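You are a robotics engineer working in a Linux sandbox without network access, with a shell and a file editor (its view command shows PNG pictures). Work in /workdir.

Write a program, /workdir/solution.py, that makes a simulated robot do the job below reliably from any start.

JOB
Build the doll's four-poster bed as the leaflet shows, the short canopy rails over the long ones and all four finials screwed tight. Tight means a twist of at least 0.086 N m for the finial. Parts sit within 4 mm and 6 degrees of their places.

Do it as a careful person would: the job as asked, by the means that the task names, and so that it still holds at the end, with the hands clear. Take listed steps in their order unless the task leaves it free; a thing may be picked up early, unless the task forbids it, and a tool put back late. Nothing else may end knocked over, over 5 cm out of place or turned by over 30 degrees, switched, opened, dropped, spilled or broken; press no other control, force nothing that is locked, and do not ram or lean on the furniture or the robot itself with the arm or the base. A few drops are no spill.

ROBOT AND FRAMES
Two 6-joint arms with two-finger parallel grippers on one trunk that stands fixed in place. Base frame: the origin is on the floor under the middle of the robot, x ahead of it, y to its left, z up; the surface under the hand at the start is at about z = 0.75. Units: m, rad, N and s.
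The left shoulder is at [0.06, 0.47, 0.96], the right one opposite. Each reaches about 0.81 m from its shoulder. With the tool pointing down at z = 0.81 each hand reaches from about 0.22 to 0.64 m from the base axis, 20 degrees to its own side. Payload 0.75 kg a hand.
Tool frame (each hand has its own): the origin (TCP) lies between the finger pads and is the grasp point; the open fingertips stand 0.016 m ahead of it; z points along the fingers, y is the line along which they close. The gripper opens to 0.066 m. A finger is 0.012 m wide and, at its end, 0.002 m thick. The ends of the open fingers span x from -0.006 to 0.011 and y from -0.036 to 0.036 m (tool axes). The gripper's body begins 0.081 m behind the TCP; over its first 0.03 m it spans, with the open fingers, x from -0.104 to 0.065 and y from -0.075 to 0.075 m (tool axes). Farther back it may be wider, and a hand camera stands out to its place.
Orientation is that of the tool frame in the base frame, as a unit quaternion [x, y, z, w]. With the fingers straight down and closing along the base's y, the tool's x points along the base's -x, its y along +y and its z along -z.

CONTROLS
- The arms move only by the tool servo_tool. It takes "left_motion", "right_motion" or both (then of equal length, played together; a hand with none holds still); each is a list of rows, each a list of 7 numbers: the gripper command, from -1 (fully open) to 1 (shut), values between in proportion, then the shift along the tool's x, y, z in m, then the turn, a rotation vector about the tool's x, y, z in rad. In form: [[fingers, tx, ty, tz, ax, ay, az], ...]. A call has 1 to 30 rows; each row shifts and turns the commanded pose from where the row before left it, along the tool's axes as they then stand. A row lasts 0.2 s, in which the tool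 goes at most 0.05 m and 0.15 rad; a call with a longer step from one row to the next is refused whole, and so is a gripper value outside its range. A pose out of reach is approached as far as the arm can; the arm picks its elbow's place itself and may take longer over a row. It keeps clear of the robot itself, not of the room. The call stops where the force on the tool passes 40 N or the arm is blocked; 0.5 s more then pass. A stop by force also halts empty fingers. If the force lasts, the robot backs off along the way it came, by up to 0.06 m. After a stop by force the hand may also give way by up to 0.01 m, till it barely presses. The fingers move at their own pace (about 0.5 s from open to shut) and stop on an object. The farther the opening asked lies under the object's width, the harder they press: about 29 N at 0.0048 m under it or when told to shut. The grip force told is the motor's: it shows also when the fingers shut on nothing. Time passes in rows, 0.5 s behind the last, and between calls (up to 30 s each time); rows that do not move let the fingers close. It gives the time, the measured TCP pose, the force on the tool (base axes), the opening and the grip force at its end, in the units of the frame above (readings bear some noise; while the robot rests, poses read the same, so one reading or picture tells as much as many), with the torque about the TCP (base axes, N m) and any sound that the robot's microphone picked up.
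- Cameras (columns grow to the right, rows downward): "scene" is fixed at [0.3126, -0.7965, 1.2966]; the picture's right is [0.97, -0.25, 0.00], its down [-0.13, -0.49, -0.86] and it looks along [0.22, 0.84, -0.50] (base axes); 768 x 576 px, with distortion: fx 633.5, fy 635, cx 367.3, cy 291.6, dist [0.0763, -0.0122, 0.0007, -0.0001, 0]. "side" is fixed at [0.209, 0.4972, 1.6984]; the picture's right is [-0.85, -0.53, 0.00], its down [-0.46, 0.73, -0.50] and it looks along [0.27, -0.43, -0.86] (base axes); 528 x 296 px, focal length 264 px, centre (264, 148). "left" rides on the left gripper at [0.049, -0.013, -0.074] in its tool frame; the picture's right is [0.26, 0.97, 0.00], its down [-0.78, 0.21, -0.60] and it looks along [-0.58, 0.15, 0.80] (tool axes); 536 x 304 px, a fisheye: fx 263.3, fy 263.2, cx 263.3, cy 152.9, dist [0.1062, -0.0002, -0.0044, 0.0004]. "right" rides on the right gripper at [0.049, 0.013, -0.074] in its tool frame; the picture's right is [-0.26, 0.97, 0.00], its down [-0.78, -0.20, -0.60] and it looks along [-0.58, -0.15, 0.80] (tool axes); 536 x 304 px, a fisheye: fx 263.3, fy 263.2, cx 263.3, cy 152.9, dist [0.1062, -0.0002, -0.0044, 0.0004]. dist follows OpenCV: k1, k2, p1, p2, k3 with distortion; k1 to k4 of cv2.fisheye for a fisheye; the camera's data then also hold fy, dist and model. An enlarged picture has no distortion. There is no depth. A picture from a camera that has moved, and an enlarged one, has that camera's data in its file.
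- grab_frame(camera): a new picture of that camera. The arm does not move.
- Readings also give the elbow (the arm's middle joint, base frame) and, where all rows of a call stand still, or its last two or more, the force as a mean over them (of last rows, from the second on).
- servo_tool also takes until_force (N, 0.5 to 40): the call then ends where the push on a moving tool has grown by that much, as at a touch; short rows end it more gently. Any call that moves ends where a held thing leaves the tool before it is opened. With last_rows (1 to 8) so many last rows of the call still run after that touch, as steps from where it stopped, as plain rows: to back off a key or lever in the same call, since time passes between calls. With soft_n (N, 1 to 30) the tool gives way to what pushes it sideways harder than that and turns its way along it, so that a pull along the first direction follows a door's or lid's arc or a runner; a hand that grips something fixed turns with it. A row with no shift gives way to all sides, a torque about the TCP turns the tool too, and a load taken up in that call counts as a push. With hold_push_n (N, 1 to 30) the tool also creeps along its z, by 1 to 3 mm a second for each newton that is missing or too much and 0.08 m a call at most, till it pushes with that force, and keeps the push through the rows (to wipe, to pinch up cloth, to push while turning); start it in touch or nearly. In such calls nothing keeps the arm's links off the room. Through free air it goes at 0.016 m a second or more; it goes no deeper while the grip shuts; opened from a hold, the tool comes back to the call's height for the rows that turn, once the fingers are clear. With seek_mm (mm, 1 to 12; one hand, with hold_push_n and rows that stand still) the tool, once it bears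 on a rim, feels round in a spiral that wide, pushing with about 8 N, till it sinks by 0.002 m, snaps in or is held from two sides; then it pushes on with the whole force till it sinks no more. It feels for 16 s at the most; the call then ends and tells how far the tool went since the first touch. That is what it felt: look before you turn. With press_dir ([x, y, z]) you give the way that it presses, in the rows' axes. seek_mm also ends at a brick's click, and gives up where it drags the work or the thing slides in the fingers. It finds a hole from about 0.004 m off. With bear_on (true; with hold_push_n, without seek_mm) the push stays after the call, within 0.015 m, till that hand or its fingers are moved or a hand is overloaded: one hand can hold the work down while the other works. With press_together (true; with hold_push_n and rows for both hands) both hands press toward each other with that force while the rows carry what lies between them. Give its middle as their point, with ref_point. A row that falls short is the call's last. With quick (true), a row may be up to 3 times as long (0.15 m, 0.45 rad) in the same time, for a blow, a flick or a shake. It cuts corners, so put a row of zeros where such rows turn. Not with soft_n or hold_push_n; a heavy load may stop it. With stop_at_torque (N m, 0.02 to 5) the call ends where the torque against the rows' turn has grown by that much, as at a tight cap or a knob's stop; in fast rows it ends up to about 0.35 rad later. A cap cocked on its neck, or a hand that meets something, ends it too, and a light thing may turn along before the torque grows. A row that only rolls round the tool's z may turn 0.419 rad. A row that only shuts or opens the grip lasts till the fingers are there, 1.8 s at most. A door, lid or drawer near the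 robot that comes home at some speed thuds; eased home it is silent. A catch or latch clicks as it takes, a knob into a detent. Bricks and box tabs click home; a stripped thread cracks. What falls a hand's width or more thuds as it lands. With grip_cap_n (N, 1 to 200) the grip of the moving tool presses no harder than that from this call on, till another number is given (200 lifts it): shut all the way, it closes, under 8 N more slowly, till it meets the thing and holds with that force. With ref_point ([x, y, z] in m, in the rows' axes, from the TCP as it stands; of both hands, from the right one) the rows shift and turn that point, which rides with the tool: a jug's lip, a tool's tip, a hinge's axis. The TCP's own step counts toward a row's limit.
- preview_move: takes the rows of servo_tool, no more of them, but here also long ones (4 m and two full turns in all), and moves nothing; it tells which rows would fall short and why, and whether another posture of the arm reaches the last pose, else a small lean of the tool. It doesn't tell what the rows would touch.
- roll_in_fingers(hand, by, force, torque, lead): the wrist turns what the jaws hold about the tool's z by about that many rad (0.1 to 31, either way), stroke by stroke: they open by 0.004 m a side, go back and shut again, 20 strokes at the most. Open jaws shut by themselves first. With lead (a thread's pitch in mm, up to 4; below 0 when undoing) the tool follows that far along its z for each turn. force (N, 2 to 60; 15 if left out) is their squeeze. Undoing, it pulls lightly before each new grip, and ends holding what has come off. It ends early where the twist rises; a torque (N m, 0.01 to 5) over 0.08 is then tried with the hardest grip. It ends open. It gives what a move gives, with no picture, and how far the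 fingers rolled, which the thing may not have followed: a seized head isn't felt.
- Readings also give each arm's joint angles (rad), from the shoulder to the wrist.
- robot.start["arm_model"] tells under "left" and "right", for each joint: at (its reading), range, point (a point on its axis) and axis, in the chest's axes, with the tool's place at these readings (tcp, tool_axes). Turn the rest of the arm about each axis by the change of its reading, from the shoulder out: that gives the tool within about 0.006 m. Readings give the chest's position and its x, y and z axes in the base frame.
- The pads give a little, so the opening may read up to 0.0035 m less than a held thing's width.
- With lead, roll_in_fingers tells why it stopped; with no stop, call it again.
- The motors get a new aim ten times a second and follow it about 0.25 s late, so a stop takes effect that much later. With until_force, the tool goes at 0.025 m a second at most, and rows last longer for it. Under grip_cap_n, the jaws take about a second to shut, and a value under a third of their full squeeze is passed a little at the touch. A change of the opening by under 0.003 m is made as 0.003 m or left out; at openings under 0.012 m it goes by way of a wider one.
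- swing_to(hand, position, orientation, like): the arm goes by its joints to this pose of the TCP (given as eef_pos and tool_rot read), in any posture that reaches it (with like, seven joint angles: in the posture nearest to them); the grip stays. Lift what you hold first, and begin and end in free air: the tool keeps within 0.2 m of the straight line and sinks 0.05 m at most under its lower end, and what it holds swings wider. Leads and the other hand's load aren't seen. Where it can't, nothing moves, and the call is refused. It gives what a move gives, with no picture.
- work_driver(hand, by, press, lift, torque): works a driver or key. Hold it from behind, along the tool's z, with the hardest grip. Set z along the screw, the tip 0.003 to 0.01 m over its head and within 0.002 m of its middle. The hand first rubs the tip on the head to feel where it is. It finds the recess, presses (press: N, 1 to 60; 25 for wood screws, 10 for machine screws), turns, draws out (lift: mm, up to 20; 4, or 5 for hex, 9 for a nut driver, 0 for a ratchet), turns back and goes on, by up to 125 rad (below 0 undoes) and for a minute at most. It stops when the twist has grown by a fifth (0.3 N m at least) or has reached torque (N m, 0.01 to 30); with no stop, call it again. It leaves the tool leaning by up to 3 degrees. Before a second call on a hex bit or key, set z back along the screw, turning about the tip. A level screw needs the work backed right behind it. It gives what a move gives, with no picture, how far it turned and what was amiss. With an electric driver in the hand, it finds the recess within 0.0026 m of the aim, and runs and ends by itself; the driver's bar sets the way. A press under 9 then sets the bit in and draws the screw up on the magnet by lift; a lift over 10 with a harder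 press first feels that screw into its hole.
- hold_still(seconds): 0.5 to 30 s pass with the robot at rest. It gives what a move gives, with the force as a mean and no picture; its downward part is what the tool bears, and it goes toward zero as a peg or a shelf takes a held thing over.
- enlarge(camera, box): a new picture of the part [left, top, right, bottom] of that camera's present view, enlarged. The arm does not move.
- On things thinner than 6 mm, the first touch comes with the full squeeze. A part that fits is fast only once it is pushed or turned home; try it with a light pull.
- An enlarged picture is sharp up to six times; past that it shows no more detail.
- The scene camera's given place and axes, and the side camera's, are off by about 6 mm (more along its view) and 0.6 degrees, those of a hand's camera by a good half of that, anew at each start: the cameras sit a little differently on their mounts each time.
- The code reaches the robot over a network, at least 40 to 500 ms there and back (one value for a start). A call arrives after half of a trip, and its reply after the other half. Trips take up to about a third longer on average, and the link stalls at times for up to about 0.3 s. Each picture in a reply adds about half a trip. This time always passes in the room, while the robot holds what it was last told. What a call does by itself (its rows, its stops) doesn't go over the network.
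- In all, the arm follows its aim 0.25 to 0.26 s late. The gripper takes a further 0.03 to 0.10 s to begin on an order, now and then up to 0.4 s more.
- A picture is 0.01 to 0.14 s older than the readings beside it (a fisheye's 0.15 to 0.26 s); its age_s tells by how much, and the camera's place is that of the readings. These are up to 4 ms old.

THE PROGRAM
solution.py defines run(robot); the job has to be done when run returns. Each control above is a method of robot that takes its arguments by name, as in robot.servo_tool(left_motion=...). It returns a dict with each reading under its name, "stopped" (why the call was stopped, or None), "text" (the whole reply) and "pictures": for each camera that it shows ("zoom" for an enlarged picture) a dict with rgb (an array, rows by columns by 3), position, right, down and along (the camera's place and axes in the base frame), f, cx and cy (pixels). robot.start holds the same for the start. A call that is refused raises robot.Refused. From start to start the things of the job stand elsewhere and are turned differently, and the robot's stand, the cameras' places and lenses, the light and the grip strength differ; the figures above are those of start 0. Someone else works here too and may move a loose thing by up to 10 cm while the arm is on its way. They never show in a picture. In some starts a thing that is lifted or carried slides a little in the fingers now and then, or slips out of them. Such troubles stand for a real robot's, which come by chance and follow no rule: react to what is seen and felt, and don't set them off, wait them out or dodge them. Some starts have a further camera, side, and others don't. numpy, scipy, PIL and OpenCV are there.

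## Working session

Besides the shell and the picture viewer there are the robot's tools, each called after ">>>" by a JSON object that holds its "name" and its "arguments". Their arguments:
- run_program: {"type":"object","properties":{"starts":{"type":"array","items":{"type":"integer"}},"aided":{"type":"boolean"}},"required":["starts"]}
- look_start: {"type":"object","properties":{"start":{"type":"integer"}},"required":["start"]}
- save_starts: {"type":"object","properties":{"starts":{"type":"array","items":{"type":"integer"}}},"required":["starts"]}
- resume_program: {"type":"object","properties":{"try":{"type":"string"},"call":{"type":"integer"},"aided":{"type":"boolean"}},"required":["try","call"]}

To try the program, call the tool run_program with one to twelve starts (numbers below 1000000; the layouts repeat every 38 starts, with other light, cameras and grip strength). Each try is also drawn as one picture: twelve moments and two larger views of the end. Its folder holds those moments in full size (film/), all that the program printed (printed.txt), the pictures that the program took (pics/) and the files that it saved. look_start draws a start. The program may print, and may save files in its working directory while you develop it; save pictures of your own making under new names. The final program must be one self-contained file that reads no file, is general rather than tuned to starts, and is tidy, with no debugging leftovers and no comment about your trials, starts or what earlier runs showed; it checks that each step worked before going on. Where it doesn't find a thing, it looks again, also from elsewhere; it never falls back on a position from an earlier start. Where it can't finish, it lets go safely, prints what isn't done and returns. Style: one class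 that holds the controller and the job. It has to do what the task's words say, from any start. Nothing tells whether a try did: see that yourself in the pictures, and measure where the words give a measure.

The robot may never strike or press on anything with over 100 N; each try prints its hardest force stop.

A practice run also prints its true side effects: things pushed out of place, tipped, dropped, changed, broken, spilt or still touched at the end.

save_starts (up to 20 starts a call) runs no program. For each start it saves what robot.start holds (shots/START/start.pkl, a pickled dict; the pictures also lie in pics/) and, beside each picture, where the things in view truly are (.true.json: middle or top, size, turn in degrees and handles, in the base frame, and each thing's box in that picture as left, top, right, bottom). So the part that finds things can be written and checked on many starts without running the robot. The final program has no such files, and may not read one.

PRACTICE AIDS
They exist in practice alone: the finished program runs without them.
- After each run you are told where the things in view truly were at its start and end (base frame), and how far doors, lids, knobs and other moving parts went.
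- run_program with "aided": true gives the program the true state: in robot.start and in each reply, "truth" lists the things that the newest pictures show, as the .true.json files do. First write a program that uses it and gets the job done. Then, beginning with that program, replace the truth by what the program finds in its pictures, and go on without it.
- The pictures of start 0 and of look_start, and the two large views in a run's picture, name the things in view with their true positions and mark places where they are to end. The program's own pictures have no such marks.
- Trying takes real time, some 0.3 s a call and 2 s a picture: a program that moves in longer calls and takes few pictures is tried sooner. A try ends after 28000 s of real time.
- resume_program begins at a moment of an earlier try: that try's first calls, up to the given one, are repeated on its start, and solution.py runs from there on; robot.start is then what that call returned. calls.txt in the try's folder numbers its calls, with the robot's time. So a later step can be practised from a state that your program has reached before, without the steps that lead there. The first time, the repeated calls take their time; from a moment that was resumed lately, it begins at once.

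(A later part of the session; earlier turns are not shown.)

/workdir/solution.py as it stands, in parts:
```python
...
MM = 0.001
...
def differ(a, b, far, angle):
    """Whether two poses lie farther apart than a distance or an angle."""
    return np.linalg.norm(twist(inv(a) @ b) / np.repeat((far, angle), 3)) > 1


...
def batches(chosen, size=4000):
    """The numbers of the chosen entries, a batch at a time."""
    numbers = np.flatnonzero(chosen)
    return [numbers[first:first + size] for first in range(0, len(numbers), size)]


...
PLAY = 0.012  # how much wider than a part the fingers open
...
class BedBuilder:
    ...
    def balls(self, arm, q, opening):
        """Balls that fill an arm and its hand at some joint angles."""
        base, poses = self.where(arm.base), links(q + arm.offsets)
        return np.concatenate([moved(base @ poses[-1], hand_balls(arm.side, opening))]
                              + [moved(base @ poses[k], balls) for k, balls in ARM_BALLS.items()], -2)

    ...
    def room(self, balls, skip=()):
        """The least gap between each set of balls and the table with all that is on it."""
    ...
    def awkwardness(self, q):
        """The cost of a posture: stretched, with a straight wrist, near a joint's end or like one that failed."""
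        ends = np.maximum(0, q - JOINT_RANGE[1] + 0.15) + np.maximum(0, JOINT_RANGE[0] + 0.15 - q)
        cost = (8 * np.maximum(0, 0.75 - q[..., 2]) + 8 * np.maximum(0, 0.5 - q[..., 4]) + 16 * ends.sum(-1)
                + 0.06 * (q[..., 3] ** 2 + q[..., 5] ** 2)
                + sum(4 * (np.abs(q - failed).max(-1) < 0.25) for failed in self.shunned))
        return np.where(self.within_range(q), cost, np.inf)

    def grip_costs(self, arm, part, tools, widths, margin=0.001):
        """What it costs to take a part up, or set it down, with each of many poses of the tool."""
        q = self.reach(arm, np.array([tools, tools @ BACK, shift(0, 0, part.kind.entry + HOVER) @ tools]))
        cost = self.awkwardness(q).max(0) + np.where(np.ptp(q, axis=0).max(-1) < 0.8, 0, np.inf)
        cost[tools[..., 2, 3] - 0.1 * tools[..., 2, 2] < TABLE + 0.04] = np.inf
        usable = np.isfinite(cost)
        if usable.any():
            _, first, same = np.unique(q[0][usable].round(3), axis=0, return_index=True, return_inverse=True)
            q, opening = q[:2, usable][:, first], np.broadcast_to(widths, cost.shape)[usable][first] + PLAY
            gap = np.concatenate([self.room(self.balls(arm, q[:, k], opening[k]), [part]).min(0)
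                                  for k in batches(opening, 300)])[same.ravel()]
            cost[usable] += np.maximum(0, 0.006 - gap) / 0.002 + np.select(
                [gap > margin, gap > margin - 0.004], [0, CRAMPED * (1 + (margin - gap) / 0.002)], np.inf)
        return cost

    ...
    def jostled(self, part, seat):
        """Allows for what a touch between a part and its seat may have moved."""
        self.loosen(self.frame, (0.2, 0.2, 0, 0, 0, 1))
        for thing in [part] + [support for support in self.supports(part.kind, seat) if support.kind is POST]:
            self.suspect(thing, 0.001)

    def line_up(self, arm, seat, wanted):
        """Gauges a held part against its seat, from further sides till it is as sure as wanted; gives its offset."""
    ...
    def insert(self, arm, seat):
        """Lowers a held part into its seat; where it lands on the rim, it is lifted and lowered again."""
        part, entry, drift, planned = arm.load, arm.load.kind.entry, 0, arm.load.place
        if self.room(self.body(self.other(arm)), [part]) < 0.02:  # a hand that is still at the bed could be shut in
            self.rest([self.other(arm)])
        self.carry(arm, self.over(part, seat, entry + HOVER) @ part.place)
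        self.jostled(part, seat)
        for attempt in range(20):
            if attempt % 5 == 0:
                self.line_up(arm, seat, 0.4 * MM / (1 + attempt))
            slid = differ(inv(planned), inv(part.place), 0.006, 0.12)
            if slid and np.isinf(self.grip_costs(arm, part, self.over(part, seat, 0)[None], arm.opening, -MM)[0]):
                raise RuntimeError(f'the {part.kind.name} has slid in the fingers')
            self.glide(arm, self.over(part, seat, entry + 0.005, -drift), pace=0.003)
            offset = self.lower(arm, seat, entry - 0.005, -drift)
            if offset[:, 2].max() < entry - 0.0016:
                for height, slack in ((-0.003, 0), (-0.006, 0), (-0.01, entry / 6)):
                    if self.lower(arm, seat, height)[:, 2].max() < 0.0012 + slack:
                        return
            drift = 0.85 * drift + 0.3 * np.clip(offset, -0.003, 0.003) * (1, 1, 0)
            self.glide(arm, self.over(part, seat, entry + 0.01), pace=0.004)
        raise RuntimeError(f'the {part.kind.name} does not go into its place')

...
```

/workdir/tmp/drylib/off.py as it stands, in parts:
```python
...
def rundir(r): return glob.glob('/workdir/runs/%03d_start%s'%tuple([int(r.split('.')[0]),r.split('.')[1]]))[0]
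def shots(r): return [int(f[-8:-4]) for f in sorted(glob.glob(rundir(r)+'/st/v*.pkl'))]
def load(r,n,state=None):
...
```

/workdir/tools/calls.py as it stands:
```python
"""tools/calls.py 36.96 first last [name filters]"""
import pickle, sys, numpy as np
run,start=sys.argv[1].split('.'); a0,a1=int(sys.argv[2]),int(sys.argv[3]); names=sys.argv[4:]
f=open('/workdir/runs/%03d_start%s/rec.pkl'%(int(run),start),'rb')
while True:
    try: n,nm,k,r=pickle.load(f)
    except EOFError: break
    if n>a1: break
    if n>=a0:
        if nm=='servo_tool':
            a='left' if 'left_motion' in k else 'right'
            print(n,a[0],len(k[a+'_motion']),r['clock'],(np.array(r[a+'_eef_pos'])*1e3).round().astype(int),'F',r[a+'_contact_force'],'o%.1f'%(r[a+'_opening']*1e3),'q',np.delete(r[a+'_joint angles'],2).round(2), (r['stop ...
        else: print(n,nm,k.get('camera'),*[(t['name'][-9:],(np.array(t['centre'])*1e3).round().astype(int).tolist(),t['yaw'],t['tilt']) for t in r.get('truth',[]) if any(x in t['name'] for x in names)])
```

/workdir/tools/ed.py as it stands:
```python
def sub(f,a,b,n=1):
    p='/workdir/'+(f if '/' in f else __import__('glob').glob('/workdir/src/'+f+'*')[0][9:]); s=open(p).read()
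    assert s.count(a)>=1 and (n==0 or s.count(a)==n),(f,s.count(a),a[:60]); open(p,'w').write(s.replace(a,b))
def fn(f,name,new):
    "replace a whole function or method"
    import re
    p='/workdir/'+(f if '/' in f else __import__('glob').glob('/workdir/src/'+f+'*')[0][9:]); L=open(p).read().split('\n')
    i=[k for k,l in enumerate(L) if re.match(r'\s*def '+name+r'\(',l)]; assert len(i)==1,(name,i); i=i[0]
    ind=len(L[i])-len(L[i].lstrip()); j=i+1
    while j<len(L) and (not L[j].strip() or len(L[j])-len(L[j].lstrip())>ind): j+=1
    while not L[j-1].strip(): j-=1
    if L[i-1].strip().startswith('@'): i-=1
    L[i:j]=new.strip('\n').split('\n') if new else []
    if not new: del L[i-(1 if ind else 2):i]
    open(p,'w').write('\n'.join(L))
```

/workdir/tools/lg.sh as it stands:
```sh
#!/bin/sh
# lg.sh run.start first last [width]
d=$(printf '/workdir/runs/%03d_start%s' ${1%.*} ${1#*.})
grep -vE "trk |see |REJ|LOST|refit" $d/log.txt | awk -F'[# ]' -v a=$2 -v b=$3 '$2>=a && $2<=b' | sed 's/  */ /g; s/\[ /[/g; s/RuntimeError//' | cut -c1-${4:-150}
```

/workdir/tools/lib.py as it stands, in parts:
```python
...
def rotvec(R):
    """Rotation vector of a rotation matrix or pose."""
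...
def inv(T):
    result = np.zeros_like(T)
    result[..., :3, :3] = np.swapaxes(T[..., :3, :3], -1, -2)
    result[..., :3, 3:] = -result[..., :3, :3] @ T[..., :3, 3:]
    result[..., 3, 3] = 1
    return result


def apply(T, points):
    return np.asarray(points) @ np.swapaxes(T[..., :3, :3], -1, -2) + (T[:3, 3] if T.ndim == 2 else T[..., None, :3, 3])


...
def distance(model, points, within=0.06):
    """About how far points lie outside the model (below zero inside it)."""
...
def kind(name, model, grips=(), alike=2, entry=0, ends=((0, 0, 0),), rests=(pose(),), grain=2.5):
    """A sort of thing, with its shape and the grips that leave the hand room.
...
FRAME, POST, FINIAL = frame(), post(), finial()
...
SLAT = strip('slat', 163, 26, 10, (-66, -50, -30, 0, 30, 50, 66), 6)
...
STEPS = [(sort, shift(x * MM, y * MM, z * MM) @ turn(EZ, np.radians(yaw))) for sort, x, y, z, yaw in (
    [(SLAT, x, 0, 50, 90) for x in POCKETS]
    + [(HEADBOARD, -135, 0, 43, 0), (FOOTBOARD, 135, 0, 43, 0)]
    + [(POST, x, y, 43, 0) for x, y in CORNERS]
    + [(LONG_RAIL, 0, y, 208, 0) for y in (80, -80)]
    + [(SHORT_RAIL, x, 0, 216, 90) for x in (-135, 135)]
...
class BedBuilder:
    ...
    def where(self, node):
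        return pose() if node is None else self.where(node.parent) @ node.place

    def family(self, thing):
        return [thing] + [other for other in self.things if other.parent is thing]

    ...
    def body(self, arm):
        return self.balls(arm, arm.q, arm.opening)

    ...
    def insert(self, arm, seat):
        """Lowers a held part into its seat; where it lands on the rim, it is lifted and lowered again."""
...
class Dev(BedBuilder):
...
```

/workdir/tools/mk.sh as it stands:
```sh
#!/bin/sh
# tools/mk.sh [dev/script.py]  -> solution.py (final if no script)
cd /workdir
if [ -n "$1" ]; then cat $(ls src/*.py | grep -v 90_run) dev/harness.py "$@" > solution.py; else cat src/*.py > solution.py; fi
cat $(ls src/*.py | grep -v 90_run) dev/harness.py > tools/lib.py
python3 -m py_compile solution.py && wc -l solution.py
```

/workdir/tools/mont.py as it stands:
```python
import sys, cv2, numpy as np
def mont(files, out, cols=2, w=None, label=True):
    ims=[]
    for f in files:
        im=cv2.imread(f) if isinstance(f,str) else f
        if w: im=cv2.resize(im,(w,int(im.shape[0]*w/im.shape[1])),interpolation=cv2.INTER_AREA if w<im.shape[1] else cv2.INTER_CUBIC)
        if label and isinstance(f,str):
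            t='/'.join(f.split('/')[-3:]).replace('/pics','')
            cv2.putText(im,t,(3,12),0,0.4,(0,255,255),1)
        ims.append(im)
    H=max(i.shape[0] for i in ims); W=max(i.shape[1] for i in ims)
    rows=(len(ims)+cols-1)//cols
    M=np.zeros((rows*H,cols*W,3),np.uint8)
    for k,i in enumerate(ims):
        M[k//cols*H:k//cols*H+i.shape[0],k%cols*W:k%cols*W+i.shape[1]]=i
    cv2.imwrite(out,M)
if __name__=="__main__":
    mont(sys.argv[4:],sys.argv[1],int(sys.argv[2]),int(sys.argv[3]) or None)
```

```bash
cd /workdir && rm -rf runs/042_start2{04,11}/pics && (OPENBLAS_NUM_THREADS=1 timeout 570 python tools/replay.py 43.200 > tmp/r200.txt 2>&1; tail -2 tmp/r200.txt); grep -n "STEP\|MISHAP\|pick\|over" runs/043_start200/log.txt | cut -c1-120 | head -60
```

```text
Setback while trying to fit a post: the post has slid in the fingers
1:#0 === STEP fi task00 find the kit and build the bed cpu 5 13:38:17
184:#68 === STEP fi26 task01 find a finial cpu 25 13:38:38
315:#86 === STEP 0 task02 fit a slat cpu 36 13:38:49
316:#86 pick left 14 (2,0,12 t20 w26)
331:#116 === STEP 1 task03 fit a slat cpu 44 13:38:56
332:#116 pick left 15 (34,0,10 t40 w26)
353:#158 === STEP 2 task04 fit a slat cpu 52 13:39:05
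354:#158 pick left 16 (-8,0,15 t40 w26)
358:#167 over right (33,0,11 t30 w26) [484.8 -20.3 934.1]
376:#209 === STEP 3 task05 fit a slat cpu 61 13:39:14
377:#209 pick left 17 (-8,0,15 t40 w26)
381:#216 over right (33,0,11 t30 w26) [480.5 -37.  920.9]
405:#276 === STEP 4 task06 fit a headboard cpu 72 13:39:25
406:#276 pick right 20 (0,-44,75 t15 w8)
410:#285 over left (0,0,87 t45 w8) [540.1  -5.2 873.5]
449:#364 === STEP 5 task07 fit a footboard cpu 81 13:39:34
450:#364 pick right 21 (0,0,50 t0 w8)
467:#398 === STEP 6 task08 fit a post cpu 88 13:39:41
468:#398 pick right 25 (0,0,72 t50 w19)
472:#407 over left (0,0,158 t35 w18) [541.5 -87.1 906.4]
491:#436 === STEP 7 task09 fit a post cpu 99 13:39:52
492:#436 pick right 24 (0,0,72 t35 w19)
592:#555 MISHAP RuntimeError('the post has slid in the fingers') install/install/insert
593:#555 === STEP re task10 recover cpu 135 13:40:28
594:#556 === STEP ta task11 take a hand away cpu 135 13:40:28
595:#557 === STEP ta task12 take a hand away cpu 135 13:40:28
646:#584 === STEP fi28 task13 find a finial cpu 142 13:40:34
678:#590 === STEP 7 task14 fit a post cpu 145 13:40:38
679:#590 over left (0,0,158 t65 w18) [425.7 -96.6 822.6]
708:#632 === STEP 8 task15 fit a post cpu 151 13:40:44
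709:#632 pick right 22 (0,0,72 t35 w19)
728:#655 === STEP 9 task16 fit a post cpu 155 13:40:48
729:#655 pick right 23 (0,0,72 t35 w19)
756:#687 === STEP 10 task17 fit a long rail cpu 162 13:40:55
757:#687 pick right 13 (5,0,17 t20 w18)
761:#695 over left (-38,-10,4 t90 w8) [438.7  83.7 982.1]
789:#741 === STEP 11 task18 fit a long rail cpu 180 13:41:14
790:#741 pick right 12 (71,0,11 t10 w18)
827:#796 === STEP 12 task19 fit a short rail cpu 204 13:41:37
828:#796 pick left 19 (-32,0,16 t30 w18)
861:#831 === STEP 13 task20 fit a short rail cpu 219 13:41:52
862:#831 pick left 18 (-32,0,16 t30 w18)
866:#838 over right (28,0,10 t30 w18) [ 499.9  -59.3 1031. ]
903:#881 === STEP 14 task21 fit a finial cpu 245 13:42:18
904:#881 pick right 28 (-8,-5,13 t70 w21)
910:#896 pick left 28 (-7,-4,15 t55 w21)
935:#922 === STEP 15 task22 fit a finial cpu 262 13:42:36
936:#922 pick right 27 (2,7,17 t45 w21)
966:#950 === STEP 16 task23 fit a finial cpu 275 13:42:49
967:#950 pick right 29 (-9,-2,6 t110 w21)
973:#964 pick right 29 (-7,-2,17 t45 w21)
1000:#989 === STEP 17 task24 fit a finial cpu 287 13:43:00
1001:#989 pick right 26 (-10,0,13 t90 w26)
1007:#1003 pick right 26 (-7,0,17 t45 w21)
1037:#1027 === STEP ti26 task25 tighten a finial cpu 298 13:43:11
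1094:#1105 === STEP ti27 task26 tighten a finial cpu 305 13:43:19
1210:#1190 === STEP ti28 task27 tighten a finial cpu 316 13:43:29
1382:#1329 === STEP ti29 task28 tighten a finial cpu 329 13:43:43
1540:#1439 === STEP ch task29 check the finished bed cpu 343 13:43:57
```

```bash
cd /workdir && tools/lg.sh 43.200 436 556 130; python tools/calls.py 43.200 441 480 frame | cut -c1-150; sed -n 1,60p src/15_arm.py | grep -n -i -B1 -A22 "^FINGER"; grep -n -A22 "^def hand_balls" src/15_arm.py
```

```text
#436 DONE [0.2 0.2 0. 1.5 -3.7 -2.9]
#436 === STEP 7 task09 fit a post cpu 99 13:39:52
#436 pick right 24 (0,0,72 t35 w19)
#443 clasp right opening 16.2 of 19.4
#455 lower 12 [-1.5 1.9 25.5] -> [-4.2 2.2 24.6] sd [0.9 1. 1. ] aside [0.]
#460 lower 12 [0.7 0.1 24.8] -> [-3.8 0.5 23.8] sd [0.9 0.9 0.9] aside [0.9 -0.7 -0. ]
#465 lower 12 [0.3 -1.2 24.2] -> [-0.1 -1.5 16.9] sd [1. 1.1 1.1] aside [1.7 -0.7 -0. ]
#470 lower 12 [2.3 -0.6 18.5] -> [2.1 -1.6 16.9] sd [1.3 1.2 1.2] aside [1.5 -0.1 -0. ]
#475 lower 12 [-0.6 -0.4 22.6] -> [-0.2 -2.5 16.9] sd [1.3 1. 1.1] aside [0.6 0.4 -0. ]
#488 lower 12 [1.6 -1.7 16.7] -> [1. -1.9 16.8] sd [1.3 1.1 0.8] aside [0.6 1. -0. ]
#493 lower 12 [-0.8 1.2 23.3] -> [-0.5 -1.7 17. ] sd [1.3 1. 0.9] aside [0.2 1.5 -0. ]
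#498 lower 12 [-1.7 1.8 23.2] -> [1.2 -2.5 16.9] sd [1.4 1.2 0.9] aside [0.3 1.8 -0. ]
#503 lower 12 [0. 1.7 22.1] -> [2.2 -1.9 16.9] sd [1.3 1.1 0.8] aside [-0.1 2.3 -0. ]
#508 lower 12 [-1.2 2.6 22.6] -> [-0.3 -1.7 16.9] sd [1.3 1. 0.9] aside [-0.7 2.5 -0. ]
#521 lower 12 [-3.9 3. 27.8] -> [-1.4 -2.6 16.9] sd [1.4 1. 1. ] aside [-0.5 2.6 -0. ]
#526 lower 12 [-0.4 0.8 19.7] -> [0.3 -2.5 16.9] sd [1.5 1. 1.2] aside [-0. 3. -0.]
#531 lower 12 [-2.2 2.9 19. ] -> [0.7 -1.1 16.9] sd [1.6 1. 1.1] aside [-0.1 3.3 -0. ]
#536 lower 12 [-0.3 2.9 22.7] -> [1.3 -2.3 17. ] sd [1.5 1.1 1.2] aside [-0.3 3.2 -0. ]
#541 lower 12 [-2.6 2.8 28.3] -> [-0.5 -3.6 17.1] sd [1.8 1. 1.2] aside [-0.7 3.4 -0. ]
#554 lower 12 [0.2 2.7 20.4] -> [1.6 -2.6 17.1] sd [1.8 1.2 1.1] aside [-0.4 3.8 -0. ]
#555 MISHAP ('the post has slid in the fingers') install/install/insert
#555 === STEP re task10 recover cpu 135 13:40:28
#556 === STEP ta task11 take a hand away cpu 135 13:40:28
441 r 2 883.1 [ 586 -381  832] F [-8.6, 0.3, 2.8] o30.9 q [-0.04  0.93  0.98  0.59  1.48 -2.12] 
442 r 2 884.5 [ 585 -381  832] F [-0.8, -0.2, -5.8] o30.9 q [-0.04  0.93  0.98  0.59  1.48 -2.12] 
443 r 2 886.1 [ 585 -382  832] F [-0.2, 1.8, 0.1] o16.2 q [-0.04  0.93  0.98  0.59  1.48 -2.11] 
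444 r 8 888.6 [ 585 -381  874] F [-3.3, 1.0, -6.4] o16.2 q [-0.04  0.87  0.95  0.59  1.56 -2.06] 
445 enlarge right ('bed frame', [536, -37, 780], -82.0, 0)
446 l 16 893.8 [ 365  409 1240] F [8.0, -2.8, 8.0] o28.2 q [ 0.19 -0.5   1.61  0.01  1.29 -0.01] 
447 r 30 901.9 [435  94 900] F [11.7, 21.0, -0.8] o15.9 q [ 1.06  0.89  0.81 -0.33  0.88  0.65] 
448 enlarge right ('bed frame', [536, -37, 780], -82.0, 0)
449 l 18 907.8 [471 183 892] F [-11.2, 2.9, 2.2] o66.0 q [0.29 0.58 1.56 1.02 1.19 0.55] 
450 enlarge left ('bed frame', [536, -37, 780], -82.0, 0)
451 enlarge right ('bed frame', [536, -37, 780], -82.0, 0)
452 r 5 911.6 [438  97 893] F [-12.1, -20.2, 0.8] o15.9 q [ 1.05  0.92  0.78 -0.3   0.88  0.61] 
453 r 8 914.2 [437  99 891] F [3.3, 9.3, 14.4] o15.9 q [ 1.06  0.92  0.79 -0.32  0.86  0.62] 
454 enlarge left ('bed frame', [536, -37, 780], -82.0, 0)
455 enlarge right ('bed frame', [536, -37, 780], -82.0, 0)
456 r 4 918.2 [438  97 899] F [12.1, 22.0, -0.5] o15.9 q [ 1.05  0.92  0.76 -0.3   0.9   0.61] 
457 r 5 920.3 [436  95 892] F [12.6, 22.8, 2.1] o15.9 q [ 1.05  0.91  0.8  -0.31  0.87  0.62] 
458 r 8 923.0 [435  98 891] F [-3.3, -3.3, 11.6] o15.9 q [ 1.05  0.91  0.81 -0.31  0.85  0.63] 
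459 enlarge left ('bed frame', [536, -37, 780], -82.0, 0)
460 enlarge right ('bed frame', [536, -37, 780], -82.0, 0)
461 r 3 926.6 [435  97 891] F [-13.6, -20.6, 1.0] o15.9 q [ 1.05  0.92  0.78 -0.3   0.89  0.62] 
462 r 3 928.2 [435  95 891] F [12.3, 22.1, 1.3] o15.9 q [ 1.05  0.92  0.79 -0.29  0.88  0.61] 
463 r 8 930.8 [435  95 883] F [1.5, 7.1, 9.0] o15.6 q [ 1.05  0.92  0.82 -0.3   0.85  0.63] 
464 enlarge left ('bed frame', [536, -37, 780], -82.0, 0)
465 enlarge right ('bed frame', [536, -37, 780], -82.0, 0)
466 r 4 935.2 [436  95 886] F [-13.0, -22.3, -1.8] o15.6 q [ 1.05  0.93  0.78 -0.3   0.89  0.62] 
467 r 2 936.6 [437  94 884] F [12.7, 23.1, -1.5] o15.6 q [ 1.05  0.92  0.81 -0.3   0.86  0.62] 
468 r 5 938.6 [438  96 883] F [3.0, 11.0, 11.4] o15.6 q [ 1.05  0.92  0.81 -0.31  0.84  0.62] 
469 enlarge left ('bed frame', [537, -36, 780], -82.0, 0)
470 enlarge right ('bed frame', [537, -36, 780], -82.0, 0)
471 r 4 943.0 [438  97 890] F [12.3, 23.2, -0.8] o15.6 q [ 1.05  0.9   0.84 -0.31  0.82  0.64] 
472 r 2 944.6 [438  97 889] F [11.1, 21.8, -0.2] o15.6 q [ 1.05  0.9   0.84 -0.31  0.81  0.64] 
473 r 7 947.0 [439  98 883] F [6.3, 13.7, 12.3] o15.3 q [ 1.05  0.91  0.86 -0.33  0.78  0.66] 
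474 enlarge left ('bed frame', [538, -36, 780], -83.0, 0)
475 enlarge right ('bed frame', [538, -36, 780], -83.0, 0)
476 r 4 951.4 [441  97 892] F [9.8, 18.0, -3.7] o15.3 q [ 1.05  0.89  0.87 -0.36  0.77  0.7 ] 
477 enlarge left ('bed frame', [538, -36, 780], -83.0, 0)
478 enlarge right ('bed frame', [538, -36, 780], -83.0, 0)
479 l 9 956.7 [450 196 868] F [8.8, -2.7, -6.4] o66.0 q [0.25 0.53 1.88 1.39 1.04 0.95] 
480 enlarge left ('bed frame', [538, -36, 780], -83.0, 0)
97:def hand_balls(side, opening):
98-    """Balls that fill a hand, in its tool's axes; side is 1 for the left hand and -1 for the right."""
99-    shut = np.r_[FINGER, FINGER * (1, -1, 1, 1), PALM, HAND_CAMERA * (1, side, 1, 1)]
100-    slide = np.zeros_like(shut)
101-    slide[:2 * len(FINGER), 1] = np.repeat([0.5, -0.5], len(FINGER))
102-    return shut + np.multiply.outer(opening, slide)
103-
104-
105-def moved(T, balls):
106-    centres = apply(T, balls[..., :3])
107-    return np.concatenate([centres, np.broadcast_to(balls[..., 3:], centres.shape[:-1] + (1,))], -1)
108-
109-
110-def gap_between(balls, others):
111-    """The least gap between each of many sets of balls and one further set."""
112-    a, b = balls[..., :3], others[:, :3]
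113-    squares = (a * a).sum(-1)[..., None] + (b * b).sum(-1) - 2 * a @ b.T
114-    return ((np.sqrt(np.abs(squares)) - others[:, 3]).min(-1) - balls[..., 3]).min(-1)
```

```bash
cd /workdir && ls runs/043_start200/st | head -40 | tr '\n' ' '; cat tools/off.py; sed -n 75,96p src/15_arm.py; tools/ov.sh 43.200 3 520 492 493 502 520 535 540
```

```text
end.pkl task00.pkl task01.pkl task02.pkl task03.pkl task04.pkl task05.pkl task06.pkl task07.pkl task08.pkl task09.pkl task10.pkl task11.pkl task12.pkl task13.pkl task14.pkl task15.pkl task16.pkl task17.pkl task18.pkl task19.pkl task20.pkl task21.pkl task22.pkl task23.pkl task24.pkl task25.pkl task26.pkl task27.pkl task28.pkl task29.pkl v0004.pkl v0007.pkl v0009.pkl v0012.pkl v0014.pkl v0018.pkl v0021.pkl v0023.pkl v0025.pkl import os,sys,glob
os.environ['OMP_NUM_THREADS']='1'
sys.path.insert(0,'/workdir/tools')
from lib import *
os.makedirs('/workdir/tmp/off',exist_ok=True); os.chdir('/workdir/tmp/off')
def rundir(r): return glob.glob('/workdir/runs/%03d_start%s'%tuple([int(r.split('.')[0]),r.split('.')[1]]))[0]
def shots(r): return [int(f[-8:-4]) for f in sorted(glob.glob(rundir(r)+'/st/v*.pkl'))]
def load(r,n,state=None):
    "state just before picture n (or another state, with the arms of that picture)"
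    d=Dev(None,rundir(r)+'/st/v%04d.pkl'%n); name,pic=d.shot
    if pic['rgb'].ndim<3: pic['rgb']=cv2.imdecode(pic['rgb'],1)
    if state:
        e=Dev(None,rundir(r)+'/st/%s.pkl'%state)
        for a,b in zip(e.arms,d.arms): a.q,a.opening=b.q,b.opening; e.reset(a.tool,a.joints,pose(),np.repeat([.2,1.3],3)); e.pose_joints(a)
        d=e
    d.robot.n=n; arm=d.arms[name=='right']
    return d,d.develop(arm,pic)
def mont(files,cols=3,w=620,out='/workdir/tmp/a.png'): os.system('python3 /workdir/tools/mont.py %s %d %d %s'%(out,cols,w,' '.join(f if isinstance(f,str) else 'ov/%04d.jpg'%f for f in files)))
def replies(r):
    f=open(rundir(r)+'/replies.pkl','rb'); out={}
    while 1:
        try: e=pickle.load(f); out[e[0]]=e[1:]
        except Exception: return out
def extra(rep): return [l for l in rep['text'].split('\n') if not l.startswith(('left','right','chest','clock'))]
def rods(*segments):
    """Balls (x, y, z, radius) strung between pairs of balls that are given in mm."""
    balls = []
    for a, b in np.array(segments, float):
        part, length = 0, max(np.linalg.norm(b[:3] - a[:3]), 1e-6)
        while part < 1 - 0.3 * b[3] / length:
            balls.append(a + (b - a) * part)
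            part += 1.1 * balls[-1][3] / length
        balls.append(b)
    return np.array(balls) * MM


FINGER = rods([(0.5, 1.8, 14.7, 2), (-24, 10, -50, 10.5)], [(7, 1.8, 14.7, 2), (14, 6.5, -24, 7)],
              [(20, 8.5, -36, 9), (18, 11, -54, 12)], [(3, 4.5, -4, 5), (-2, 13, -52, 13.5)],
              [(-9, 12, -70, 16), (9, 12, -70, 16)], [(19, 13, -36, 7), (22, 20, -50, 8.5)])
PALM = rods([(-15, -60, -97, 21), (-15, 60, -97, 21)], [(7, -60, -97, 21), (7, 60, -97, 21)],
            [(-99, -10, -110, 16), (-45, -10, -127, 16)], [(-99, 10, -110, 16), (-45, 10, -127, 16)],
            [(-5, 0, -135, 37), (-5, 0, -200, 37)])
HAND_CAMERA = rods([(50, -13, -84, 17), (30, -13, -98, 13)])
ARM_BALLS = {1: rods([(0, 0, 225, 45), (0, 0, 300, 45)]), 2: rods([(0, 0, 0, 50), (270, 0, 0, 36)])}
```

View /workdir/tmp/a.png

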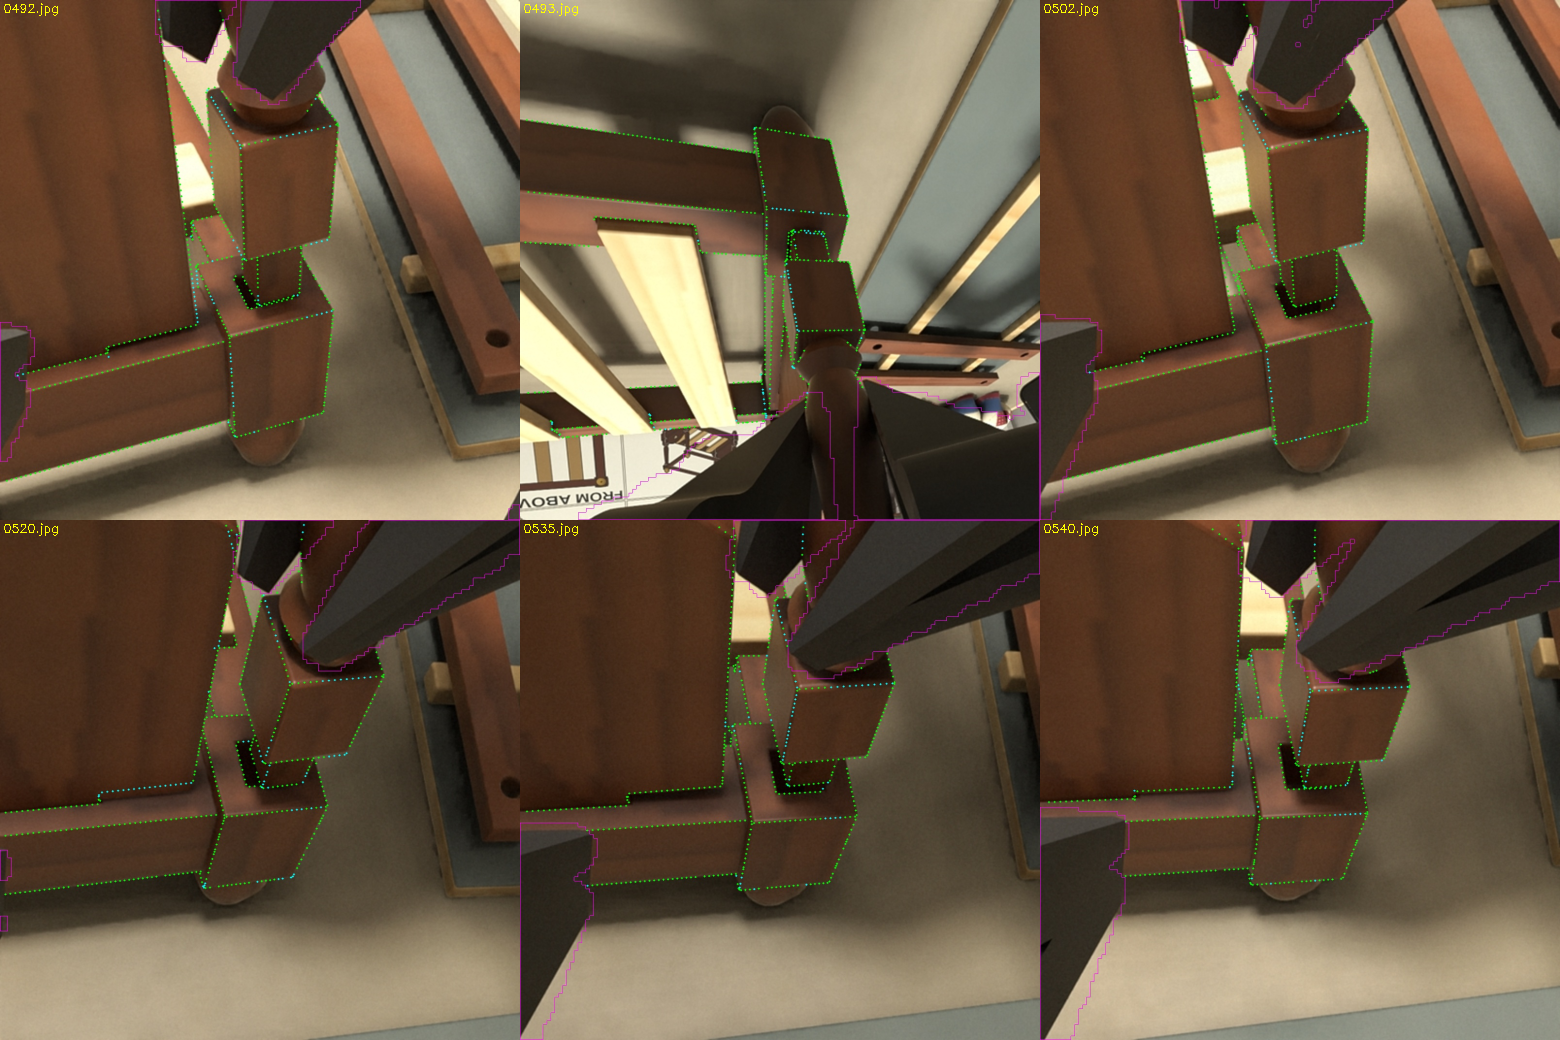

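```bash
cd /workdir && cat > tmp/t1.py <<'EOF'
import sys; sys.path.insert(0,'/workdir/tools')
from off import *
np.set_printoptions(precision=1,suppress=True,linewidth=200)
for n in shots('43.200'):
    if not 449<n<556: continue
    d=Dev(None,rundir('43.200')+'/st/v%04d.pkl'%n)
    if d.shot[0]!='right': continue
    a=d.arms[1]; b=d.body(a)
    out=[]
    for t in d.family(d.frame):
        if t.kind is SLAT: continue
        g=distance(t.kind.model,apply(inv(d.where(t)),b[:,:3]))-1.1*b[:,3]
        k=g.argmin()
        if g[k]<0.02: out.append('%s %.1f ball %s at %s'%(t.kind.name,g[k]*1e3,apply(inv(d.where(a.tool)),b[k,:3])*1e3,apply(inv(d.where(d.frame)),b[k,:3])*1e3))
    P=inv(d.where(d.frame))@d.where(a.load)
    S=max(STEPS[7][1]@POST.alike,key=lambda e:e[:3,0]@P[:3,0])
    print(n,(P-S)[:3,3]*1e3,np.degrees(rotvec(P@inv(S))),'grip',inv(a.load.place)[:3,3]*1e3,'t%.0f'%np.degrees(np.arccos(-a.load.place[2,2])),*out)
EOF
python tmp/t1.py; python tools/calls.py 43.200 484 556 frame | grep -v "enlarge left" | cut -c1-130 | awk 'NR<32'
```

```text
451 [ 1.   1.  32.8] [ 0.5  0.2 -0.6] grip [-3.7 -2.  70.6] t34 headboard 8.7 ball [ 0.3 -9.6 14.6] at [-130.1  -64.8  134.3]
455 [-4.6  2.6 24.2] [1.1 0.5 0.4] grip [-4.9 -2.4 69.8] t33 headboard -0.2 ball [ 0.2 -9.7 14.7] at [-136.   -62.4  124.9]
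460 [-3.8  0.3 23.8] [0.8 0.8 0.2] grip [-5.1 -2.5 69.8] t33 headboard 0.4 ball [ 0.5 -9.7 14.8] at [-134.9  -64.3  124.1]
465 [-0.4 -0.6 16.1] [0.3 0.3 0.2] grip [-5.  -2.4 69.8] t33 headboard 1.7 ball [ 0.5 -9.6 14.9] at [-132.2  -64.9  116.3]
470 [-0.7  1.7 16.4] [0.3 0.3 0.4] grip [-5.  -2.8 69. ] t34 headboard 1.1 ball [ 0.5 -9.7 14.7] at [-132.6  -62.6  116. ]
475 [-2.1  1.6 16.5] [0.4 0.3 0.1] grip [-5.4 -2.4 68.8] t36 headboard -1.2 ball [ 0.5 -9.5 14.8] at [-134.3  -62.1  115.9]
478 [ 0.7  0.6 25.7] [ 0.1 -0.1 -0.2] grip [-5.4 -2.3 68.7] t37 headboard -0.4 ball [ 0.6 -9.5 14.7] at [-131.8  -62.6  125.1]
481 [ 0.6  0.4 25.6] [-0.   0.  -0.3] grip [-5.3 -2.4 68.7] t37 headboard 1.3 ball [ 0.4 -9.5 14.7] at [-132.   -62.7  125.2]
484 [ 0.6  0.4 25.6] [-0.1  0.  -0.3] grip [-5.2 -2.5 68.7] t37 headboard 1.3 ball [ 0.4 -9.5 14.7] at [-132.   -62.6  125.2]
488 [-0.2  1.4 16.6] [ 0.2  0.1 -0.1] grip [-5.2 -2.5 68.7] t37 headboard 0.2 ball [ 0.4 -9.5 14.7] at [-132.8  -61.9  116.2]
493 [-2.2  2.  16.8] [0.4 0.4 0.3] grip [-5.2 -2.4 68.6] t38 headboard -1.8 ball [ 0.5 -9.5 14.7] at [-134.5  -61.4  116.4]
498 [-1.3  2.8 16.6] [0.6 0.2 0.1] grip [-5.3 -2.5 68.7] t39 headboard -2.6 ball [ 0.6 -9.5 14.7] at [-133.8  -60.6  116.3]
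503 [ 0.4  2.7 16.7] [ 0.2 -0.1 -0. ] grip [-5.1 -2.1 68.5] t40 headboard -2.4 ball [ 0.5 -9.5 14.8] at [-132.1  -60.3  116.4]
508 [-2.7  3.5 16.7] [0.5 0.1 0.4] grip [-5.4 -2.2 68.6] t41 headboard -3.8 ball [ 0.6 -9.3 14.8] at [-135.3  -59.6  116.6]
511 [-1.2  1.6 30.9] [ 0.2  0.4 -0.1] grip [-5.5 -2.3 68.5] t41 headboard 2.1 ball [ 0.5 -9.3 14.8] at [-133.6  -60.8  130.7]
514 [-1.   1.5 30.8] [0.1 0.4 0. ] grip [-5.4 -2.3 68.5] t41 headboard 1.8 ball [ 0.2 -9.3 14.6] at [-133.5  -60.9  130.9]
517 [-0.9  1.4 30.9] [-0.   0.4  0.1] grip [-5.3 -2.3 68.5] t42 headboard 1.7 ball [ 0.2 -9.2 14.6] at [-133.5  -60.9  131. ]
521 [-2.7  3.9 16.6] [0.5 0.5 0.3] grip [-5.3 -2.3 68.5] t42 headboard -2.2 ball [ 0.3 -9.3 14.6] at [-135.2  -59.1  116.8]
526 [-1.7  2.6 16.5] [ 0.6 -0.3  0.5] grip [-5.4 -2.3 68.4] t42 headboard -3.2 ball [ 0.4 -9.2 14.8] at [-135.   -60.2  116.6]
531 [-1.7  5.2 16.9] [0.7 0.2 0.3] grip [-5.6 -2.1 68.2] t44 headboard -5.6 ball [ 0.5 -9.3 14.7] at [-133.6  -57.6  117. ]
536 [-2.2  4.9 17. ] [1.  0.3 0.5] grip [-5.6 -2.1 68.1] t45 headboard -4.2 ball [ 0.4 -9.2 14.8] at [-134.3  -57.8  117.3]
541 [-3.6  4.3 16.9] [1.  0.3 0.2] grip [-5.5 -1.7 68.2] t47 headboard -3.7 ball [ 0.3 -9.1 14.8] at [-135.3  -58.2  117.7]
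544 [-0.1  0.3 22.5] [-0.3 -0.  -0.1] grip [-5.3 -1.7 68. ] t48 headboard -2.6 ball [ 0.3 -9.2 14.8] at [-132.2  -61.   123. ]
547 [ 0.7 -1.3 21.9] [-0.3 -0.   0.3] grip [-5.4 -1.8 68. ] t48 headboard -0.1 ball [-0.5 -8.8 15. ] at [-131.9  -61.9  122.9]
550 [ 0.8 -1.4 21.9] [-0.4 -0.   0.2] grip [-5.4 -1.8 68.1] t48 headboard 0.1 ball [-0.5 -8.8 15. ] at [-131.9  -61.9  122.9]
554 [-0.8  4.  16.4] [ 0.5 -0.1  0.1] grip [-5.4 -1.9 68.1] t48 headboard -4.3 ball [-0.1 -9.  14.9] at [-133.3  -57.6  117.6]
484 enlarge right ('bed frame', [538, -36, 780], -83.0, 0)
485 r 3 964.7 [439  96 883] F [2.7, 8.6, 3.4] o15.3 q [ 1.05  0.89  0.9  -0.36  0.74  0.7 ] 
486 r 4 966.4 [441  98 883] F [-10.8, -18.9, 2.4] o15.3 q [ 1.05  0.9   0.89 -0.37  0.74  0.7 ] 
488 enlarge right ('bed frame', [540, -35, 780], -83.0, 0)
489 r 4 970.9 [444  99 892] F [-11.4, -20.6, -0.5] o15.3 q [ 1.05  0.9   0.84 -0.37  0.78  0.7 ] 
490 r 3 972.5 [444 100 889] F [1.3, 5.1, 4.6] o15.3 q [ 1.05  0.91  0.85 -0.37  0.77  0.7 ] 
491 r 7 974.9 [444 101 883] F [-1.9, 2.4, 9.3] o15.3 q [ 1.05  0.92  0.86 -0.38  0.75  0.71] 
493 enlarge right ('bed frame', [541, -34, 780], -84.0, 0)
494 r 4 979.1 [445  99 892] F [-1.3, -2.7, -7.0] o15.3 q [ 1.05  0.9   0.84 -0.38  0.77  0.72] 
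495 r 3 980.7 [447 102 889] F [-13.2, -20.6, -1.2] o15.3 q [ 1.05  0.92  0.83 -0.39  0.76  0.73] 
496 r 7 983.1 [448 101 882] F [4.2, 13.9, 9.3] o15.3 q [ 1.05  0.92  0.85 -0.4   0.74  0.74] 
498 enlarge right ('bed frame', [543, -34, 780], -85.0, 0)
499 r 4 987.3 [449 100 895] F [6.9, 12.6, -4.9] o15.3 q [ 1.05  0.91  0.85 -0.43  0.76  0.78] 
500 r 4 989.1 [451 102 888] F [-12.2, -17.4, 0.5] o15.3 q [ 1.05  0.92  0.84 -0.43  0.74  0.78] 
501 r 7 991.5 [451 102 882] F [-11.0, -16.0, 6.7] o15.3 q [ 1.05  0.93  0.85 -0.44  0.73  0.79] 
503 enlarge right ('bed frame', [545, -33, 780], -85.0, 0)
504 r 4 995.7 [454 104 890] F [-8.7, -14.6, -0.3] o15.0 q [ 1.05  0.94  0.8  -0.44  0.78  0.79] 
505 r 3 997.3 [455 105 888] F [-13.1, -19.2, 1.2] o15.0 q [ 1.05  0.96  0.78 -0.44  0.78  0.79] 
506 r 7 999.6 [456 106 882] F [-1.9, 1.0, 8.5] o15.0 q [ 1.05  0.96  0.79 -0.45  0.75  0.8 ] 
508 enlarge right ('bed frame', [547, -32, 780], -86.0, 0)
509 r 4 1003.7 [458 107 896] F [-1.5, -5.3, -5.8] o15.0 q [ 1.05  0.96  0.76 -0.46  0.78  0.81] 
511 enlarge right ('bed frame', [547, -32, 780], -86.0, 0)
512 l 6 1008.7 [489 200 955] F [-1.2, 1.0, -7.2] o66.0 q [0.3  0.49 1.39 0.74 1.29 1.08] 
514 enlarge right ('bed frame', [547, -32, 780], -86.0, 0)
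515 l 7 1013.4 [505 196 907] F [-17.2, 3.8, -0.5] o66.0 q [0.26 0.7  1.26 0.88 1.4  1.33] 
517 enlarge right ('bed frame', [547, -32, 780], -86.0, 0)
518 r 4 1017.4 [459 110 893] F [-8.2, -11.2, 4.7] o15.0 q [ 1.06  0.97  0.74 -0.46  0.78  0.82] 
519 r 10 1020.4 [460 108 882] F [-2.0, -3.2, 9.2] o15.0 q [ 1.05  0.98  0.77 -0.48  0.75  0.84] 
521 enlarge right ('bed frame', [550, -33, 780], -87.0, 0)
522 r 4 1024.8 [462 106 887] F [-6.2, -11.7, -0.4] o15.0 q [ 1.06  0.98  0.74 -0.48  0.79  0.85] 
523 r 3 1026.4 [464 108 885] F [-13.5, -21.0, 0.2] o15.0 q [ 1.05  1.    0.7  -0.48  0.8   0.83] 
```

```bash
cd /workdir && grep -n -A5 "^def batches" src/*.py; grep -n -A4 "^def differ" src/*.py; export OPENBLAS_NUM_THREADS=1; tools/mk.sh >/dev/null; (python tools/dry.py -v 10 > tmp/d10_old.txt & python tools/dry.py -v 28 > tmp/d28_old.txt; wait)
python - <<'EOF'
import sys; sys.path.insert(0,'tools')
from ed import *
sub('70','''            q, opening = q[:2, usable][:, first], np.broadcast_to(widths, cost.shape)[usable][first] + PLAY
            gap = np.concatenate([self.room(self.balls(arm, q[:, k], opening[k]), [part]).min(0)
                                  for k in batches(opening, 300)])[same.ravel()]
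''','''            q, shut = q[[0, 0, 1]][:, usable][:, first], np.broadcast_to(widths, cost.shape)[usable][first]
            gap = np.concatenate([self.room(self.balls(arm, q[:, k], shut[k] + [[0], [PLAY], [PLAY]]), [part]).min(0)
                                  for k in batches(shut + PLAY, 200)])[same.ravel()]
''')
sub('70','sum(4 * (np.abs(q - failed)','sum(7 * (np.abs(q - failed)')
sub('76','''        self.jostled(part, seat)
        for attempt in range(20):
            if attempt % 5 == 0:
                self.line_up(arm, seat, 0.4 * MM / (1 + attempt))
''','''        self.jostled(part, seat)
        self.line_up(arm, seat, 0.4 * MM)
        stood = self.where(self.frame) @ seat
        for attempt in range(20):
            if attempt in (5, 10, 15):
                self.line_up(arm, seat, 0.4 * MM / (1 + attempt))
            if differ(stood, self.where(self.frame) @ seat, 0.01, 0.1):
                raise RuntimeError('the bed is being pushed away')
''')
EOF
tools/mk.sh; awk 'length>120' solution.py; (python tools/dry.py -v 10 > tmp/d10_new.txt & python tools/dry.py -v 28 > tmp/d28_new.txt; wait); for l in 10 28; do diff <(sed 's/ [0-9.]*s$//' tmp/d${l}_old.txt) <(sed 's/ [0-9.]*s$//' tmp/d${l}_new.txt); done
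```

```text
src/10_geom.py:235:def batches(chosen, size=4000):
src/10_geom.py-236-    """The numbers of the chosen entries, a batch at a time."""
src/10_geom.py-237-    numbers = np.flatnonzero(chosen)
src/10_geom.py-238-    return [numbers[first:first + size] for first in range(0, len(numbers), size)]
src/10_geom.py-239-
src/10_geom.py-240-
src/10_geom.py:87:def differ(a, b, far, angle):
src/10_geom.py-88-    """Whether two poses lie farther apart than a distance or an angle."""
src/10_geom.py-89-    return np.linalg.norm(twist(inv(a) @ b) / np.repeat((far, angle), 3)) > 1
src/10_geom.py-90-
src/10_geom.py-91-
2170 solution.py
8c8
<   10 7 post pick r(0,0,72 t35 w19) q2 0.81 q4 0.88
---
>   10 7 post pick r(0,0,72 t50 w19) q2 0.77 q4 1.01
15c15
<   10 14 finial pick r(0,0,20 t0 w21) down [34. -6.] up1 pick l(-3,5,18 t35 w21) q2 0.94 q4 0.95
---
>   10 14 finial pick r(0,0,20 t0 w21) down [ 34. -11.] up1 pick l(1,6,18 t35 w21) q2 0.94 q4 0.95
17,19c17,19
<   10 16 finial pick r(-6,1,18 t35 w21) q2 0.84 q4 1.05
<   10 17 finial pick r(-9,5,13 t90 w26) down [ 41. -39.] up-0 pick r(-6,4,17 t45 w21) q2 1.85 q4 0.54
< 10 [534. -35.] calls 199 rows 2087 overs 5 downs 2 cpu 70 r43/t0 r13/t50 l43/t0 l14/t50
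---
>   10 16 finial pick r(5,3,18 t35 w21) q2 0.84 q4 1.05
>   10 17 finial pick r(-9,5,13 t90 w26) down [ 44. -39.] up-0 pick r(-6,4,17 t45 w21) q2 1.85 q4 0.54
> 10 [534. -35.] calls 199 rows 2118 overs 5 downs 2 cpu 88 r43/t0 l14/t50 l43/t0 r13/t50
8c8
<   28 7 post pick r(0,0,72 t35 w19) q2 0.87 q4 0.87
---
>   28 7 post pick r(0,0,100 t35 w17) q2 0.82 q4 0.93
19c19
< 28 [ 570. -102.] calls 218 rows 2023 overs 6 downs 0 cpu 56 l6/t60 r15/t45 l17/t45 r43/t0
---
> 28 [ 570. -102.] calls 218 rows 2023 overs 6 downs 0 cpu 61 l6/t60 r15/t45 l17/t45 r43/t0
```

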